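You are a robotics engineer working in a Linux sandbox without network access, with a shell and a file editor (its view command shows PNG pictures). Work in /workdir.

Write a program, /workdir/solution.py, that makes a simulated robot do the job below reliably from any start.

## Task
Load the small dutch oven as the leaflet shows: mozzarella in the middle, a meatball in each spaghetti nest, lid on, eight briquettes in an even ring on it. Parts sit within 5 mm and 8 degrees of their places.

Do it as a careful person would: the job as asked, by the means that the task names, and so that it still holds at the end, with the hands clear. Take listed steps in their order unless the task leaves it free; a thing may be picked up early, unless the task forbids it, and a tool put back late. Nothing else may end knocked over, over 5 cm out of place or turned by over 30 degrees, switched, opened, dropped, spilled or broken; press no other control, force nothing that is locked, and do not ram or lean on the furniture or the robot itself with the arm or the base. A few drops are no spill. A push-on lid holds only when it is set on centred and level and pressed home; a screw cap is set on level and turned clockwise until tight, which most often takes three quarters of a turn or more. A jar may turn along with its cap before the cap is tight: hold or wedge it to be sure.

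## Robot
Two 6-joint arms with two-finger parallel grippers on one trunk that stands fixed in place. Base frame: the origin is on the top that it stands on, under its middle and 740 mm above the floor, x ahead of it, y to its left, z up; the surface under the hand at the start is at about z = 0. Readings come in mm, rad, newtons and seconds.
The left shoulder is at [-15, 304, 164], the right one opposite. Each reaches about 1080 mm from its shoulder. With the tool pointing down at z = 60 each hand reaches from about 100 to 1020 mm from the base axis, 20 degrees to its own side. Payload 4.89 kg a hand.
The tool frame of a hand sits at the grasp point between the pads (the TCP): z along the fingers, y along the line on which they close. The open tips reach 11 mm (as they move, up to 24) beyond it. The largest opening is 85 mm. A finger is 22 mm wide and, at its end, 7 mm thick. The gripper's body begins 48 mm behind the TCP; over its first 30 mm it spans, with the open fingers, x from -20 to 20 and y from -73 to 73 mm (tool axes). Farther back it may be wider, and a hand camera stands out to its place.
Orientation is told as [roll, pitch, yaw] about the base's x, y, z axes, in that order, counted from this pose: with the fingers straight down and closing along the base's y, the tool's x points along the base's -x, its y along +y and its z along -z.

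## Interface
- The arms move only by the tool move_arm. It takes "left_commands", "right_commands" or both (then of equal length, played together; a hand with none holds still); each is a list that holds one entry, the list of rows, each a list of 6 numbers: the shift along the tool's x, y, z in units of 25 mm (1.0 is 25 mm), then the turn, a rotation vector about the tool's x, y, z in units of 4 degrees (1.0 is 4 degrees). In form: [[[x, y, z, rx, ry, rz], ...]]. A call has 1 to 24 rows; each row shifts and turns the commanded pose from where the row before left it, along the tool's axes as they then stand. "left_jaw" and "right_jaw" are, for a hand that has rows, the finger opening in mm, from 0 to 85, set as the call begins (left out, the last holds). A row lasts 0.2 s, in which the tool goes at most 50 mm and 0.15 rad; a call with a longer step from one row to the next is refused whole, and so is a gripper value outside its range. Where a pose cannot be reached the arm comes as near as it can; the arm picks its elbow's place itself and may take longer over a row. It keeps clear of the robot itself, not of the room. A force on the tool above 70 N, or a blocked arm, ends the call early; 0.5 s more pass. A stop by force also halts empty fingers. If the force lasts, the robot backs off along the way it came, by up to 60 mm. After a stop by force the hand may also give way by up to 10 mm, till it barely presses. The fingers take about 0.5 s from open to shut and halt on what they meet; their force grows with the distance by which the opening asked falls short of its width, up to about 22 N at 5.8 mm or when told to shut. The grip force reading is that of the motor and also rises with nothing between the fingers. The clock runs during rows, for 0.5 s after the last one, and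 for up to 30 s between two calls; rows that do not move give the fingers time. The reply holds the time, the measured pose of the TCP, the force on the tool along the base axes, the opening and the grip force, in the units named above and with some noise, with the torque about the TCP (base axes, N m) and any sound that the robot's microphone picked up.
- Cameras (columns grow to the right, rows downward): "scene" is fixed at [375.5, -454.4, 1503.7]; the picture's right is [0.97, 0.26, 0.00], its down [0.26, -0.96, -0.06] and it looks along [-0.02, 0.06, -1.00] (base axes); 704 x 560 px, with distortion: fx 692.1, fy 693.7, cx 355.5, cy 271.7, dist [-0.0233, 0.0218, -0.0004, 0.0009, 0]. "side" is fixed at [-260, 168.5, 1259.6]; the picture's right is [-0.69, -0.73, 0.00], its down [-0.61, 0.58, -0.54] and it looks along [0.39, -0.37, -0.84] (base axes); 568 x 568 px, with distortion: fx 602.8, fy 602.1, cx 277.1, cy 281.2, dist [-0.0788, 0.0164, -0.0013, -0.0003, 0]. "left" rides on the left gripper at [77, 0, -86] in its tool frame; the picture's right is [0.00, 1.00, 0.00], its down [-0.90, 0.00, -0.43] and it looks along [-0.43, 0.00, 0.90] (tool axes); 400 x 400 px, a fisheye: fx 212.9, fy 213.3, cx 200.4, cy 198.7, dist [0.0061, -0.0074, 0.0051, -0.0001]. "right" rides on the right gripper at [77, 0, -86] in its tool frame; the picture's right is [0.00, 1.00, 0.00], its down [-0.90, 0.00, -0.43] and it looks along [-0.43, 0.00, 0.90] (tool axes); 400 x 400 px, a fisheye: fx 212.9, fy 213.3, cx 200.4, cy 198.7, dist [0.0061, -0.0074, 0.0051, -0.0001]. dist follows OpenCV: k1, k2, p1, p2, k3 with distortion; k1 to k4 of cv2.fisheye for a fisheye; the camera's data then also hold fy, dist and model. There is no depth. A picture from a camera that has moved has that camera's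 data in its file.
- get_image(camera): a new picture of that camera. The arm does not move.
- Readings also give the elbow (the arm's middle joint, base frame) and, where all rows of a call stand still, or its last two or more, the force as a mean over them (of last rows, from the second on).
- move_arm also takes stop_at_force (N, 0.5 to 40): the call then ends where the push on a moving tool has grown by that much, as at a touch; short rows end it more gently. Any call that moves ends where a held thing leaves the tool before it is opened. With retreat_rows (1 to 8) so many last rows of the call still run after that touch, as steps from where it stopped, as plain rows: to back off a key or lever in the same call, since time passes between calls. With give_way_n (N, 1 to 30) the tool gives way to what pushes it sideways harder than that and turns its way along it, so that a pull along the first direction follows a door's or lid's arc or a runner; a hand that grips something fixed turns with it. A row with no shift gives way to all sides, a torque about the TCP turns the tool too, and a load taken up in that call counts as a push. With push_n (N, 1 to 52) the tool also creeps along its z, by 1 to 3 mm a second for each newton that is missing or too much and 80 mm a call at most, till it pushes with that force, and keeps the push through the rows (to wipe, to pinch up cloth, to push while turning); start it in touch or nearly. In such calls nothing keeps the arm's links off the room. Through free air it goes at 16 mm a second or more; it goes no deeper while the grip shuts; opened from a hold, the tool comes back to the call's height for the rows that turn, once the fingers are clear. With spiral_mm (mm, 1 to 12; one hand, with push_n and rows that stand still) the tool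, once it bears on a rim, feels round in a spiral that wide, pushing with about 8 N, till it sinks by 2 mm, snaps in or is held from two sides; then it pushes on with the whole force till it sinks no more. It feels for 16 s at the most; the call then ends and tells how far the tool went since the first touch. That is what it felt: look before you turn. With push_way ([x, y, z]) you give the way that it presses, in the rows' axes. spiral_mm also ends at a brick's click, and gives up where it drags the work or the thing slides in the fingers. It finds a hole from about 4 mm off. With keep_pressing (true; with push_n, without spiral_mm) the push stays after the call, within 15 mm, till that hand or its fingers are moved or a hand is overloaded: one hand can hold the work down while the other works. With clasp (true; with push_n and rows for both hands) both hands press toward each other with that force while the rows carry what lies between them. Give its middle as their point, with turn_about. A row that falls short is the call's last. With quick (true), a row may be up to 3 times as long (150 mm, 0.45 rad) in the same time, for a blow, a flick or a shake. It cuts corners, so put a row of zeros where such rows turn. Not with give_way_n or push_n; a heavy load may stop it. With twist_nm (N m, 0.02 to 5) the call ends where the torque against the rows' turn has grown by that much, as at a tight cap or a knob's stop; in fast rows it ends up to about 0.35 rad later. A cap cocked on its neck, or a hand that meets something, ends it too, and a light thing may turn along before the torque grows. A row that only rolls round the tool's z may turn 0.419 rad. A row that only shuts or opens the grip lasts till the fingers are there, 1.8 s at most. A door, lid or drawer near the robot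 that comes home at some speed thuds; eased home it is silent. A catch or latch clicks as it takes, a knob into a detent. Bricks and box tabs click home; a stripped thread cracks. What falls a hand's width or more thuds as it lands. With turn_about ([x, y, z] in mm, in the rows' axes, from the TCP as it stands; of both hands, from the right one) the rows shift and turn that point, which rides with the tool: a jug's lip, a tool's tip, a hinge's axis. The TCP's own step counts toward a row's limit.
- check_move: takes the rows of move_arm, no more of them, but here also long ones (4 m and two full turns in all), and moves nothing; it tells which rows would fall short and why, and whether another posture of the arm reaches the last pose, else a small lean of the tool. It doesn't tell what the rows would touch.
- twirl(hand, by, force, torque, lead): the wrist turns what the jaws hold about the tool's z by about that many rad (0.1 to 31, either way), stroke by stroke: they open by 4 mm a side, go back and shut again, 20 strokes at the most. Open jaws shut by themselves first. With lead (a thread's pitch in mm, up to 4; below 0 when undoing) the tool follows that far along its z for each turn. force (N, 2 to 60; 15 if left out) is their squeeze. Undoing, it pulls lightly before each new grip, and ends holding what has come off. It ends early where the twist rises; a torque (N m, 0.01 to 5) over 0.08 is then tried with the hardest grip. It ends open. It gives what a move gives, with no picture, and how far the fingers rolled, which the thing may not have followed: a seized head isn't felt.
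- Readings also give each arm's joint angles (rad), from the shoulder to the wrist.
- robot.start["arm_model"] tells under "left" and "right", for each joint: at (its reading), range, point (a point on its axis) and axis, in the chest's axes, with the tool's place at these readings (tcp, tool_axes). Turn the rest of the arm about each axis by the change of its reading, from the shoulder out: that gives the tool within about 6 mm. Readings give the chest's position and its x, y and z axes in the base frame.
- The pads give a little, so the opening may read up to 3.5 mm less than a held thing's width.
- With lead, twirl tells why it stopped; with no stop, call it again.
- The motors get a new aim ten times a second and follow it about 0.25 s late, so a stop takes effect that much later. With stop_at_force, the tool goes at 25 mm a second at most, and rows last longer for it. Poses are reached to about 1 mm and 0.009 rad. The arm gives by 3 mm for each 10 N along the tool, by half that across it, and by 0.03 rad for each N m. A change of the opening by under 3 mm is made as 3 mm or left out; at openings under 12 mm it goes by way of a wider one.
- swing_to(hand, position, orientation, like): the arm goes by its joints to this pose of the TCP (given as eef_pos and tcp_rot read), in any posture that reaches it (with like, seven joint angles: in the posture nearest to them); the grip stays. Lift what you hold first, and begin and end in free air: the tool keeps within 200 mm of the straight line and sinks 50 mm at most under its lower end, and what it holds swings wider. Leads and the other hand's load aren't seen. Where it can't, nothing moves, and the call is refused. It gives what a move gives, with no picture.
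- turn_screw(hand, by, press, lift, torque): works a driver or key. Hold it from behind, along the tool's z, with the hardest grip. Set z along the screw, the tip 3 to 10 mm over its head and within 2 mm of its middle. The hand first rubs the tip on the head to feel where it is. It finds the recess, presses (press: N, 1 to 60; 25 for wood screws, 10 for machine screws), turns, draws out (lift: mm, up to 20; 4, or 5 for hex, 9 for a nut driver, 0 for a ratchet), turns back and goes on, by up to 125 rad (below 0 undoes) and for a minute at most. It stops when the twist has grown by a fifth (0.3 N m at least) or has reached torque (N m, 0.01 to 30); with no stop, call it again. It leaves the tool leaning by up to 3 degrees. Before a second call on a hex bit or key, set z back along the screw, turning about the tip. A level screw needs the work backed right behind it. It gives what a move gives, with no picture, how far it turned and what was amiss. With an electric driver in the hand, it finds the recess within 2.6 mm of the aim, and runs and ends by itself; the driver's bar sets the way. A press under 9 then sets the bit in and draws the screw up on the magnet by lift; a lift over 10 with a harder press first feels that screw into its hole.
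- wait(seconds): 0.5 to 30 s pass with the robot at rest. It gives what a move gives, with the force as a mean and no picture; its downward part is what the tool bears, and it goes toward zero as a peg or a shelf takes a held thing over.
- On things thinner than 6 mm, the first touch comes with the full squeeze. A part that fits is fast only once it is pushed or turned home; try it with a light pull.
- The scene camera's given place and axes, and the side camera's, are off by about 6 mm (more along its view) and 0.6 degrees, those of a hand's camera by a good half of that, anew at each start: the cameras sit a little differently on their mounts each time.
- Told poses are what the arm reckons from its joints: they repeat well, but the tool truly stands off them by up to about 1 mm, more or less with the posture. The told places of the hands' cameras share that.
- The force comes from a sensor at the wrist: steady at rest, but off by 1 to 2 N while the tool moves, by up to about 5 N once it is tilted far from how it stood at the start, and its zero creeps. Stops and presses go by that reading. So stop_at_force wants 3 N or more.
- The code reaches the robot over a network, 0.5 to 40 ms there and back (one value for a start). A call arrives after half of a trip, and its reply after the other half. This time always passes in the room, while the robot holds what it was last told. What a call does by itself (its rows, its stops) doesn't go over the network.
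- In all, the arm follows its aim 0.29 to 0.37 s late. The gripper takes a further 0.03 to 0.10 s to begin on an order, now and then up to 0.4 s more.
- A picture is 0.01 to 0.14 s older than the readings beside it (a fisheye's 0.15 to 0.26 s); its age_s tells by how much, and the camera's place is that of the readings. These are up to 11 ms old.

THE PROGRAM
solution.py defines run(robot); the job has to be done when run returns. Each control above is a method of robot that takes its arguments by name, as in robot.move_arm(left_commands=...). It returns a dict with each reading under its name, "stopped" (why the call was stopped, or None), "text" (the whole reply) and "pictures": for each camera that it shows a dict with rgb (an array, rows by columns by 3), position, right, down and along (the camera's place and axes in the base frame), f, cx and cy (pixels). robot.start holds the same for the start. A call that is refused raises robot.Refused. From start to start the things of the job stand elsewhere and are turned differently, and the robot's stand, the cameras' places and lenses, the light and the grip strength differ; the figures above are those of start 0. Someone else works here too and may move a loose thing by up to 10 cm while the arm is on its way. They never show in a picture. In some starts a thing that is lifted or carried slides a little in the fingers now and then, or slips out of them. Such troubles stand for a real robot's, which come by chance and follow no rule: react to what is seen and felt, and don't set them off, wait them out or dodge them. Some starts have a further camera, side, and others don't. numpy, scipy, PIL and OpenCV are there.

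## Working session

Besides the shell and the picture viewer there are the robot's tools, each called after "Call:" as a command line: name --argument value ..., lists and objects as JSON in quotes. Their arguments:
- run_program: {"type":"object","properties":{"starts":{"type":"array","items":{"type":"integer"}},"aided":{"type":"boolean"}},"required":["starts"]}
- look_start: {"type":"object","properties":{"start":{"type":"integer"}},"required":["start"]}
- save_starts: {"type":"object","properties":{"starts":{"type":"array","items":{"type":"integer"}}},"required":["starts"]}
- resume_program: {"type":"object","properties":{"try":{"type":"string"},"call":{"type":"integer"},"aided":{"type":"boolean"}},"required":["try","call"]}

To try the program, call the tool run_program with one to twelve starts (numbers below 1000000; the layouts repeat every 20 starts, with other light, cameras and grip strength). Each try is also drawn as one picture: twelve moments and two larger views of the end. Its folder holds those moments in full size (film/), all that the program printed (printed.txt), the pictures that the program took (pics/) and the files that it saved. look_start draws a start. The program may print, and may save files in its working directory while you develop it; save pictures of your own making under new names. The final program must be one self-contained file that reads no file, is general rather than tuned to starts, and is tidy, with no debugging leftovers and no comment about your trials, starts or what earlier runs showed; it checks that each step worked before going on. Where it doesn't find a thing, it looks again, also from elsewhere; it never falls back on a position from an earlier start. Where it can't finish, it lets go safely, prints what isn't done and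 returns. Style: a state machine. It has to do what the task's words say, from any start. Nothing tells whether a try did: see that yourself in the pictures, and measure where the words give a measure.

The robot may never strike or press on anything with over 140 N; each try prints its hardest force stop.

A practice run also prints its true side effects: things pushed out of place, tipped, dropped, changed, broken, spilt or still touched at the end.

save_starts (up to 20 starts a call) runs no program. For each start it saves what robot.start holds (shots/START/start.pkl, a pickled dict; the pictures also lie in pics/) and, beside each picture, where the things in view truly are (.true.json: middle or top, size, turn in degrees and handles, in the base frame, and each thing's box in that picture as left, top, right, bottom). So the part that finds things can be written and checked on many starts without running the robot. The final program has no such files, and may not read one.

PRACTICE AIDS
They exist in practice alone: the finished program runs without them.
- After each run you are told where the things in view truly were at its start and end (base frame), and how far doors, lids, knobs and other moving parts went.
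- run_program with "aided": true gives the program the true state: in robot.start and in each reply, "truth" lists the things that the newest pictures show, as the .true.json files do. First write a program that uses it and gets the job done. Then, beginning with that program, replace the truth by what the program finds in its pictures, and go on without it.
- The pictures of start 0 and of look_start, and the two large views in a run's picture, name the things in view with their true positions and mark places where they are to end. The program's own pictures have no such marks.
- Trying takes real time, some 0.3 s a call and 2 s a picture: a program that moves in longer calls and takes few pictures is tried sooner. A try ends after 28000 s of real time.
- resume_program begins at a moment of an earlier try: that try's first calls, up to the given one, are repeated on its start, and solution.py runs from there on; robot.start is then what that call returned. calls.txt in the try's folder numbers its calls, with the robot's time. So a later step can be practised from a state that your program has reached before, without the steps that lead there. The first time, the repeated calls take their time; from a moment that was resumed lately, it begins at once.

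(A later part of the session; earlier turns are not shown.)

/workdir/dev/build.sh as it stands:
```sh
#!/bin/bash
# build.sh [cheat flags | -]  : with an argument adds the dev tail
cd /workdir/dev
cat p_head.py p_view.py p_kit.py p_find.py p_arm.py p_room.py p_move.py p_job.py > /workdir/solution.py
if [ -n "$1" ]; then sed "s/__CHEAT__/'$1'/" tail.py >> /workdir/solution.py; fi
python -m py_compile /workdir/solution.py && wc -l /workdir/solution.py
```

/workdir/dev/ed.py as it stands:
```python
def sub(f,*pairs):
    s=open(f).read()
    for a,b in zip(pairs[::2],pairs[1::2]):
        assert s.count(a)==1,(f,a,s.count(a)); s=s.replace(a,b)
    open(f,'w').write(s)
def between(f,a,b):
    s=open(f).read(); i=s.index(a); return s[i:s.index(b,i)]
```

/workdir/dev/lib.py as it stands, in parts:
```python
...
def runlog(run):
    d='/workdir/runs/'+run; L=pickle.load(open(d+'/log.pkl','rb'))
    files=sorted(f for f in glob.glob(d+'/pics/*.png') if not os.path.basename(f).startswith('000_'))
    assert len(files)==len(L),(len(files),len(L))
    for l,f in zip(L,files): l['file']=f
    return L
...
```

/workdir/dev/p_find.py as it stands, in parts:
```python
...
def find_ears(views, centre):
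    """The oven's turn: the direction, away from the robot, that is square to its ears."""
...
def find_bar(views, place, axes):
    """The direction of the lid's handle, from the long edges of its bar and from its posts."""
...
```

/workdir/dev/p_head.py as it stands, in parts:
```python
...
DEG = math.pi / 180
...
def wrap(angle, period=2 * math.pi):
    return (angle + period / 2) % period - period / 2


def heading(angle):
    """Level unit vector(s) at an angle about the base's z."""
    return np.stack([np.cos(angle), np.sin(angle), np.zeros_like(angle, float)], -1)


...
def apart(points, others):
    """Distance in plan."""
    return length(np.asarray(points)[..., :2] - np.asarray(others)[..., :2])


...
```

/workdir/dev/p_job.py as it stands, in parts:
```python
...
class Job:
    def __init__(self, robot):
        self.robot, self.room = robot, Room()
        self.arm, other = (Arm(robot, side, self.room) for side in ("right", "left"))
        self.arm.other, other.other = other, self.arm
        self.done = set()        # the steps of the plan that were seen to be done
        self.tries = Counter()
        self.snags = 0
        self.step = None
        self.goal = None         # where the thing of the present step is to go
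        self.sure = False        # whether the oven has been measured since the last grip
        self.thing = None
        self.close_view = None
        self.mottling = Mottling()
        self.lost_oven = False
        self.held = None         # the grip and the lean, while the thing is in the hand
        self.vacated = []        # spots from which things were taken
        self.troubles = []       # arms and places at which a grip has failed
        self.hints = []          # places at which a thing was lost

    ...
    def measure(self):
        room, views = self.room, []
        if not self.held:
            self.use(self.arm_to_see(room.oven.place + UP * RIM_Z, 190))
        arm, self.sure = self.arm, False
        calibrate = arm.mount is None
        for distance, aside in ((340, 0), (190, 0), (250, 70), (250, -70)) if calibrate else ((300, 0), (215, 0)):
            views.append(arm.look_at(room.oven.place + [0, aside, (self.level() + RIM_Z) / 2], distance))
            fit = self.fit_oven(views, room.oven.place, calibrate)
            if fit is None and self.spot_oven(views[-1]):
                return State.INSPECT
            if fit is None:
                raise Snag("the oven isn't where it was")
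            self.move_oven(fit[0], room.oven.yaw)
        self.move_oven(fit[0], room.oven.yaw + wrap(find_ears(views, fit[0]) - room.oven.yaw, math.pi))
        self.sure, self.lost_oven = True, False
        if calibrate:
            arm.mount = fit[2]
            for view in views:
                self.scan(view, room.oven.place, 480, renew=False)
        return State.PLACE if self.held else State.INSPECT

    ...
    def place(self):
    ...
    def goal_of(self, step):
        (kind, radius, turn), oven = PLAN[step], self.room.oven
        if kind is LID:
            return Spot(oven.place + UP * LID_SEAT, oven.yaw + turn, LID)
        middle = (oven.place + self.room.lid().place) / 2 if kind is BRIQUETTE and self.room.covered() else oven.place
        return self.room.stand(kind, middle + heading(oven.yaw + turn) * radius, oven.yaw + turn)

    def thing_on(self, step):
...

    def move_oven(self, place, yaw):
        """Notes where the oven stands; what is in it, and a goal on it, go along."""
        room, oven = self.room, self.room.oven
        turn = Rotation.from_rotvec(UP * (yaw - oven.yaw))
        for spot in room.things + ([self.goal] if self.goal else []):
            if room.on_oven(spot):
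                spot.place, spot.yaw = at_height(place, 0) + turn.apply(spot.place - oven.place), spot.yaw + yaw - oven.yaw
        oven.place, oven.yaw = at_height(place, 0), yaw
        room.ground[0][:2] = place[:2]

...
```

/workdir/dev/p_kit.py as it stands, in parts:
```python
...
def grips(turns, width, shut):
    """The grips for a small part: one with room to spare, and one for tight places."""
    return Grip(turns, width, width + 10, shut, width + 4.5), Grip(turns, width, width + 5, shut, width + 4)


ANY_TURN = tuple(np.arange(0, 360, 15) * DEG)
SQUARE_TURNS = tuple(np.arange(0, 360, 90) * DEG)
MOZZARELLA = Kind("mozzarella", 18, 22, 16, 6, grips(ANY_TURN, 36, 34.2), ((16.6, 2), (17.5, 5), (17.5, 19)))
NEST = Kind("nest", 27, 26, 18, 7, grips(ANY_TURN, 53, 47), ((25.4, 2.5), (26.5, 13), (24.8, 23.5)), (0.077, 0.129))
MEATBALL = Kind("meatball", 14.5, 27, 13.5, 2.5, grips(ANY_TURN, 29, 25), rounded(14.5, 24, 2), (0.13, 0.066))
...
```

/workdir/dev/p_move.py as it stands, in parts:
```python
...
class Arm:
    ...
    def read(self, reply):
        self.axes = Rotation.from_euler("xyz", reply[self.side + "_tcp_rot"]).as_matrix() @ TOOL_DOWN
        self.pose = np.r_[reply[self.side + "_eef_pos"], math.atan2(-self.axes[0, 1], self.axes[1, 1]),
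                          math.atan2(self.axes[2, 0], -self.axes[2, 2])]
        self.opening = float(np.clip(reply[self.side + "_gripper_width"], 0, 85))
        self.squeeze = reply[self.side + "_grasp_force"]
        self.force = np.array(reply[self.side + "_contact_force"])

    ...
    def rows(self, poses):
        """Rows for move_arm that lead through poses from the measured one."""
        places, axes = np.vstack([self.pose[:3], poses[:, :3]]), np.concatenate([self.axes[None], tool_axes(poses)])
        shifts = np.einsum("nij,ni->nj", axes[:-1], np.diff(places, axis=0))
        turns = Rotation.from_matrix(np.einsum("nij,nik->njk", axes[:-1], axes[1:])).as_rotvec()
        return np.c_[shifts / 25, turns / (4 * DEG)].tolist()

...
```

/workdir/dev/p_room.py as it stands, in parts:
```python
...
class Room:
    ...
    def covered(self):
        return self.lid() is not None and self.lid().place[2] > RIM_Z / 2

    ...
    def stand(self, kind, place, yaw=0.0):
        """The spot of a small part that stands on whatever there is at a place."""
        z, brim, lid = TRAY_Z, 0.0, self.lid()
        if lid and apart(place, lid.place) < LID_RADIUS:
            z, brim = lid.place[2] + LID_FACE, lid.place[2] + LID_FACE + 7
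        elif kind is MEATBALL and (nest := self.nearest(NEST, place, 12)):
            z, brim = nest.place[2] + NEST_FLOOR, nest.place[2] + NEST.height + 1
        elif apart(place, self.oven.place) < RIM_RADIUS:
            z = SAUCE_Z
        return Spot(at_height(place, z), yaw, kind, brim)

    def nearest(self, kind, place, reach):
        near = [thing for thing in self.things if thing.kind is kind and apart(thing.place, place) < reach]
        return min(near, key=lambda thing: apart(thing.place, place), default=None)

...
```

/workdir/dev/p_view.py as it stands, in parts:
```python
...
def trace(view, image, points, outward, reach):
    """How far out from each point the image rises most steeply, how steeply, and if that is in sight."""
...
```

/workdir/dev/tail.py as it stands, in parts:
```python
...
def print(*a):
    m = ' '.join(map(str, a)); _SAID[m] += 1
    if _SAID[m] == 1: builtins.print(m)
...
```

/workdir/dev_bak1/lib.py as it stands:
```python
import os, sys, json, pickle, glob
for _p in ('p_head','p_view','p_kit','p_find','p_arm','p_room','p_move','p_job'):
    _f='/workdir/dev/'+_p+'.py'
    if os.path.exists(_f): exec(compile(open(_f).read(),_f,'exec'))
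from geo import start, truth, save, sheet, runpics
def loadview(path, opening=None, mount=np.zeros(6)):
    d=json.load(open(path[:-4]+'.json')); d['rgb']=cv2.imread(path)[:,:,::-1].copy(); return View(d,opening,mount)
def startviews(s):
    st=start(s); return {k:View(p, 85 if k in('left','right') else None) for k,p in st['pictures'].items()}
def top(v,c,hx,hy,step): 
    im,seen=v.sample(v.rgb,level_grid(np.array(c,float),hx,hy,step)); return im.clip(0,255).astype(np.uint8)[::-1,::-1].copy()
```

View /workdir/pics/a.png

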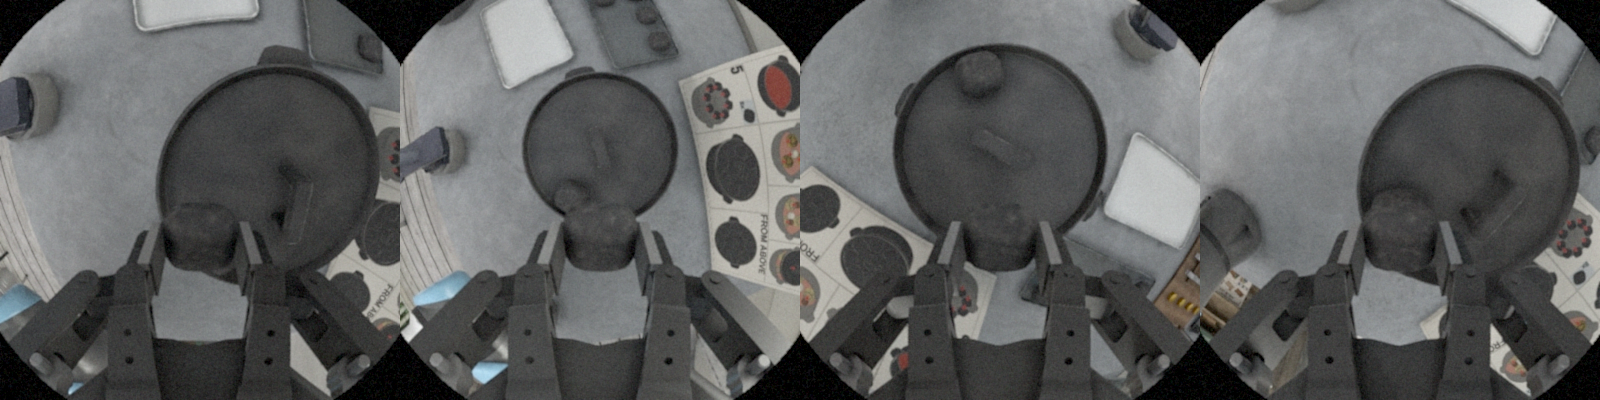

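```bash
cd /workdir/dev; python - <<'EOF'
from lib import *
for run in ('014_start22','014_start30','014_start32','014_start38'):
    L=runlog(run); last=None; print(run)
    for i,l in enumerate(L[:46]):
        m=[(tuple(int(c) for c in t['centre']),t['tilt']) for t in l['truth'] if 'meat' in t['name'] and t['tilt']>3]
        if m and m!=last: print('  ',i,l['state'],'lean %.0f'%(l['pose'][4]/DEG),m)
        last=m or last
print([t for t in L[20]['truth'] if 'meat' in t['name']][0])
EOF
grep -A7 -E "^PLACE.*meatball" ../runs/014_start32/trace.txt | cut -c1-150 | head -26
```

```text
014_start22
   37 inspect lean 13 [((299, -544, 59), 42)]
014_start30
   27 pick lean 14 [((262, 257, 18), 112)]
   33 inspect lean 13 [((376, -1, 59), 18), ((262, 257, 18), 112)]
   36 place lean 14 [((376, -1, 59), 18), ((299, 45, 148), 112)]
   37 inspect lean 13 [((376, -1, 59), 18), ((300, 45, 58), 112)]
014_start32
   37 inspect lean 13 [((298, -546, 58), 89)]
014_start38
   38 inspect lean 13 [((297, -145, 58), 8)]
{'name': 'frozen meatball', 'centre': [228.0, 213.0, 18.0], 'size': [28.0, 30.0, 27.0], 'yaw': -97.0, 'tilt': 0, 'foot_top_z': [4.0, 31.0]}
PLACE t=242 call=140 right meatball
    pic 28 call 143 right [ 380.5 -502.5  171.2] [-15.   13.9]
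   in hand [-0.5  0.3  0.6] tilt 0 
      144 rows 16 [ 382.6 -503.1   98.1] F [ 0.1 -0.5 -0.1] w 28.3 g 9.8  
      145 rows 14 [ 382.2 -501.7   85.1] F [-0.2 -0.3 -0.9] w 28.3 g 9.9  
      146 jaw 33.5 [ 382.2 -501.7   85.1] F [-0.4 -0.1 -0.6] w 34.0 g 0.1  
INSPECT t=261 call=148 right meatball
    pic 29 call 151 right [ 378.8 -514.9  147.9] [-15.   13.5]
--
PLACE t=281 call=162 right meatball
    pic 32 call 165 right [ 305.  -455.3  170.3] [-0.2 21. ]
   in hand [-0.7  0.2  0.3] tilt 1 
      166 rows 16 [ 306.8 -456.1   99.4] F [-0.3  0.1 -0.8] w 29.7 g 11.8  
      167 rows 15 [ 306.3 -454.3   85.8] F [-0.4  0.2  0.2] w 29.7 g 11.9  
      168 jaw 33.5 [ 306.4 -454.2   85.8] F [-0.2  0.7  0. ] w 33.6 g 0.0  
INSPECT t=299 call=170 right meatball
    pic 33 call 173 right [ 379.2 -514.8  147.2] [-14.8  13. ]
--
PLACE t=318 call=184 right meatball
    pic 36 call 187 right [ 307.1 -550.4  171.1] [-30.2  27.9]
   in hand [-0.4  0.5  0.3] tilt 1 
      188 rows 16 [ 307.1 -550.7   98.1] F [-0.4  0.7 -1.4] w 29.2 g 12.6  
      189 rows 14 [ 307.7 -551.    92.2] F [ 0.3  1.2 -1.7] w 29.2 g 12.8 stopped in row 9 (right hand): the force on the tool changed by as muc 
      190 jaw 33.5 [ 307.6 -551.1   92.2] F [-0.6  1.3 -1.2] w 33.1 g 0.1  
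INSPECT t=335 call=192 right meatball
    pic 37 call 195 right [ 378.4 -514.9  147.8] [-14.8  12.7]
```

```bash
cd /workdir/dev; cat > t54.py <<'EOF'
import re,sys,glob,numpy as np
H={'mozzarella':95.7,'nest':95.7,'meatball':84.2,'lid':50,'briquette':50}; R={}
for f in sorted(glob.glob('/workdir/runs/%s_*/trace.txt'%sys.argv[1])):
    for m in re.finditer(r'PLACE t=\d+ call=\d+ (\w+) (\w+)\n +pic \d+ call \d+ \w+ \[([^\]]*)\] \[([^\]]*)\]\n(.*?)(?=\n[A-Z])',open(f).read(),re.S):
        side,k,p,a,body=m.groups(); p=np.array(p.split(),float); rows=re.findall(r'rows \d+ \[([^\]]*)\] F \[([^\]]*)\].*? g \S+ ?(.*)',body)
        if not rows or p[2]<120: continue
        q=np.array(rows[-1][0].split(),float); d=q[2]-(p[2]-H[k]); st='stopped' in rows[-1][2]
        R.setdefault(k,[]).append((d,st,np.hypot(*(q-p)[:2])))
        if d>2.5: print(f[14:25],k,'lean',a.split()[1],'high by %.1f'%d,'xy',(q-p)[:2].round(1),'F',rows[-1][1],len(rows))
for k,r in R.items(): r=np.array(r); print(k,len(r),'stopped',r[:,1].sum(),'d',np.percentile(r[:,0],[0,10,50,90,100]).round(1),'xy',np.percentile(r[:,2],[50,90,100]).round(1))
EOF
python t54.py 014
```

```text
014_start13 meatball lean 20.9 high by 3.5 xy [-1.4  0.2] F  0.1 -0.4  1.6 2
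014_start22 nest lean 14.2 high by 6.4 xy [-0.1  0.9] F -0.8  0.8  0.6 2
014_start22 meatball lean 21.1 high by 3.9 xy [ 1.5 -0.2] F -0.3  1.3  2.  2
014_start23 briquette lean 0.2 high by 2.8 xy [1.1 1. ] F 0.1 0.5 0.8 2
014_start28 meatball lean 20.9 high by 2.7 xy [ 0.4 -2.1] F -0.1  0.5  1.4 2
014_start28 briquette lean -14. high by 6.5 xy [ 0.8 -0.7] F  0.  -0.3  0.7 2
014_start28 briquette lean 0.2 high by 4.8 xy [ 1.9 -0.2] F  0.3 -1.  -0.2 2
014_start30 meatball lean 21. high by 3.5 xy [1.1 0.4] F -0.8 -0.6  1.  2
014_start30 meatball lean 27.9 high by 5.0 xy [-0.6  0.9] F -1.   0.5  1.1 2
014_start30 briquette lean 0.2 high by 4.2 xy [0.  0.5] F -1.4 -0.5  1.  2
014_start32 meatball lean 27.9 high by 5.3 xy [ 0.6 -0.6] F  0.3  1.2 -1.7 2
014_start34 meatball lean 21.4 high by 4.1 xy [0.3 1.1] F -0.3 -0.3  1.1 2
014_start35 nest lean 14. high by 2.6 xy [-0.6  0.4] F 0.4 0.  1.1 2
014_start35 meatball lean 27.6 high by 4.1 xy [-1.8 -1.5] F 0.3 0.4 0.2 2
014_start35 briquette lean 0. high by 2.7 xy [0.6 0. ] F 0.6 0.4 1.4 2
014_start36 meatball lean 13.9 high by 4.5 xy [-0.1  0. ] F -0.2  0.6  1.7 2
014_start36 briquette lean 0.1 high by 2.7 xy [-1.1  0. ] F -0.2 -0.1  1.1 2
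014_start38 briquette lean 0.4 high by 2.8 xy [0.4 0.9] F  1.4 -0.7  0.6 2
014_start39 briquette lean 0.1 high by 26.3 xy [-0.3  0.1] F -0.3  0.5  0.7 1
mozzarella 12 stopped 0.0 d [-2.8 -2.4 -0.2  0.9  1.7] xy [1.1 1.9 2.3]
nest 37 stopped 14.0 d [-1.6 -0.7  0.3  1.8  6.4] xy [1.  2.1 2.7]
meatball 36 stopped 12.0 d [-2.1 -1.1  0.3  4.1  5.3] xy [1.3 2.  2.3]
lid 12 stopped 8.0 d [-1.8 -1.4  0.6  1.8  1.9] xy [1.4 2.  2.6]
briquette 99 stopped 30.0 d [-1.8 -0.8  0.8  2.  26.3] xy [1.1 1.9 2.8]
```

```bash
cd /workdir/dev; python - <<'EOF'
from ed import *
sub('p_job.py',
'''        self.move_oven(fit[0], room.oven.yaw + wrap(find_ears(views, fit[0]) - room.oven.yaw, math.pi))
''','''        if self.turn_known_at is None or apart(self.turn_known_at, fit[0]) > 4:
            self.move_oven(fit[0], room.oven.yaw + self.oven_turn(views))
            self.turn_known_at = fit[0]
''',
'''        self.lost_oven = False
        self.held = None ''','''        self.lost_oven = False
        self.turn_known_at = None  # where the oven stood when its turn was measured
        self.held = None ''',
'''    def move_oven(self, place, yaw):''','''    def oven_turn(self, views):
        """How far the oven has turned: by its ears or, where the lid hides them, by the lid's handle."""
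        oven, lid = self.room.oven, self.room.lid()
        if self.room.covered():
            return wrap(find_bar(views, lid.place, np.eye(3)) - lid.yaw, math.pi)
        return wrap(find_ears(views, oven.place) - oven.yaw, math.pi)

    def move_oven(self, place, yaw):''',
'''        return self.room.stand(kind, middle + heading(oven.yaw + turn) * radius, oven.yaw + turn)
''','''        place = middle + heading(oven.yaw + turn) * radius
        nest = kind is MEATBALL and self.room.nearest(NEST, place, 12)
        return self.room.stand(kind, nest.place if nest else place, oven.yaw + turn)
''')
sub('p_room.py',"nest.place[2] + NEST.height + 1","nest.place[2] + NEST.height + 2.5")
sub('p_kit.py',"grips(ANY_TURN, 36, 34.2)","grips(ANY_TURN, 36, 33.8)")
EOF
./build.sh -
```

```text
1672 /workdir/solution.py
```

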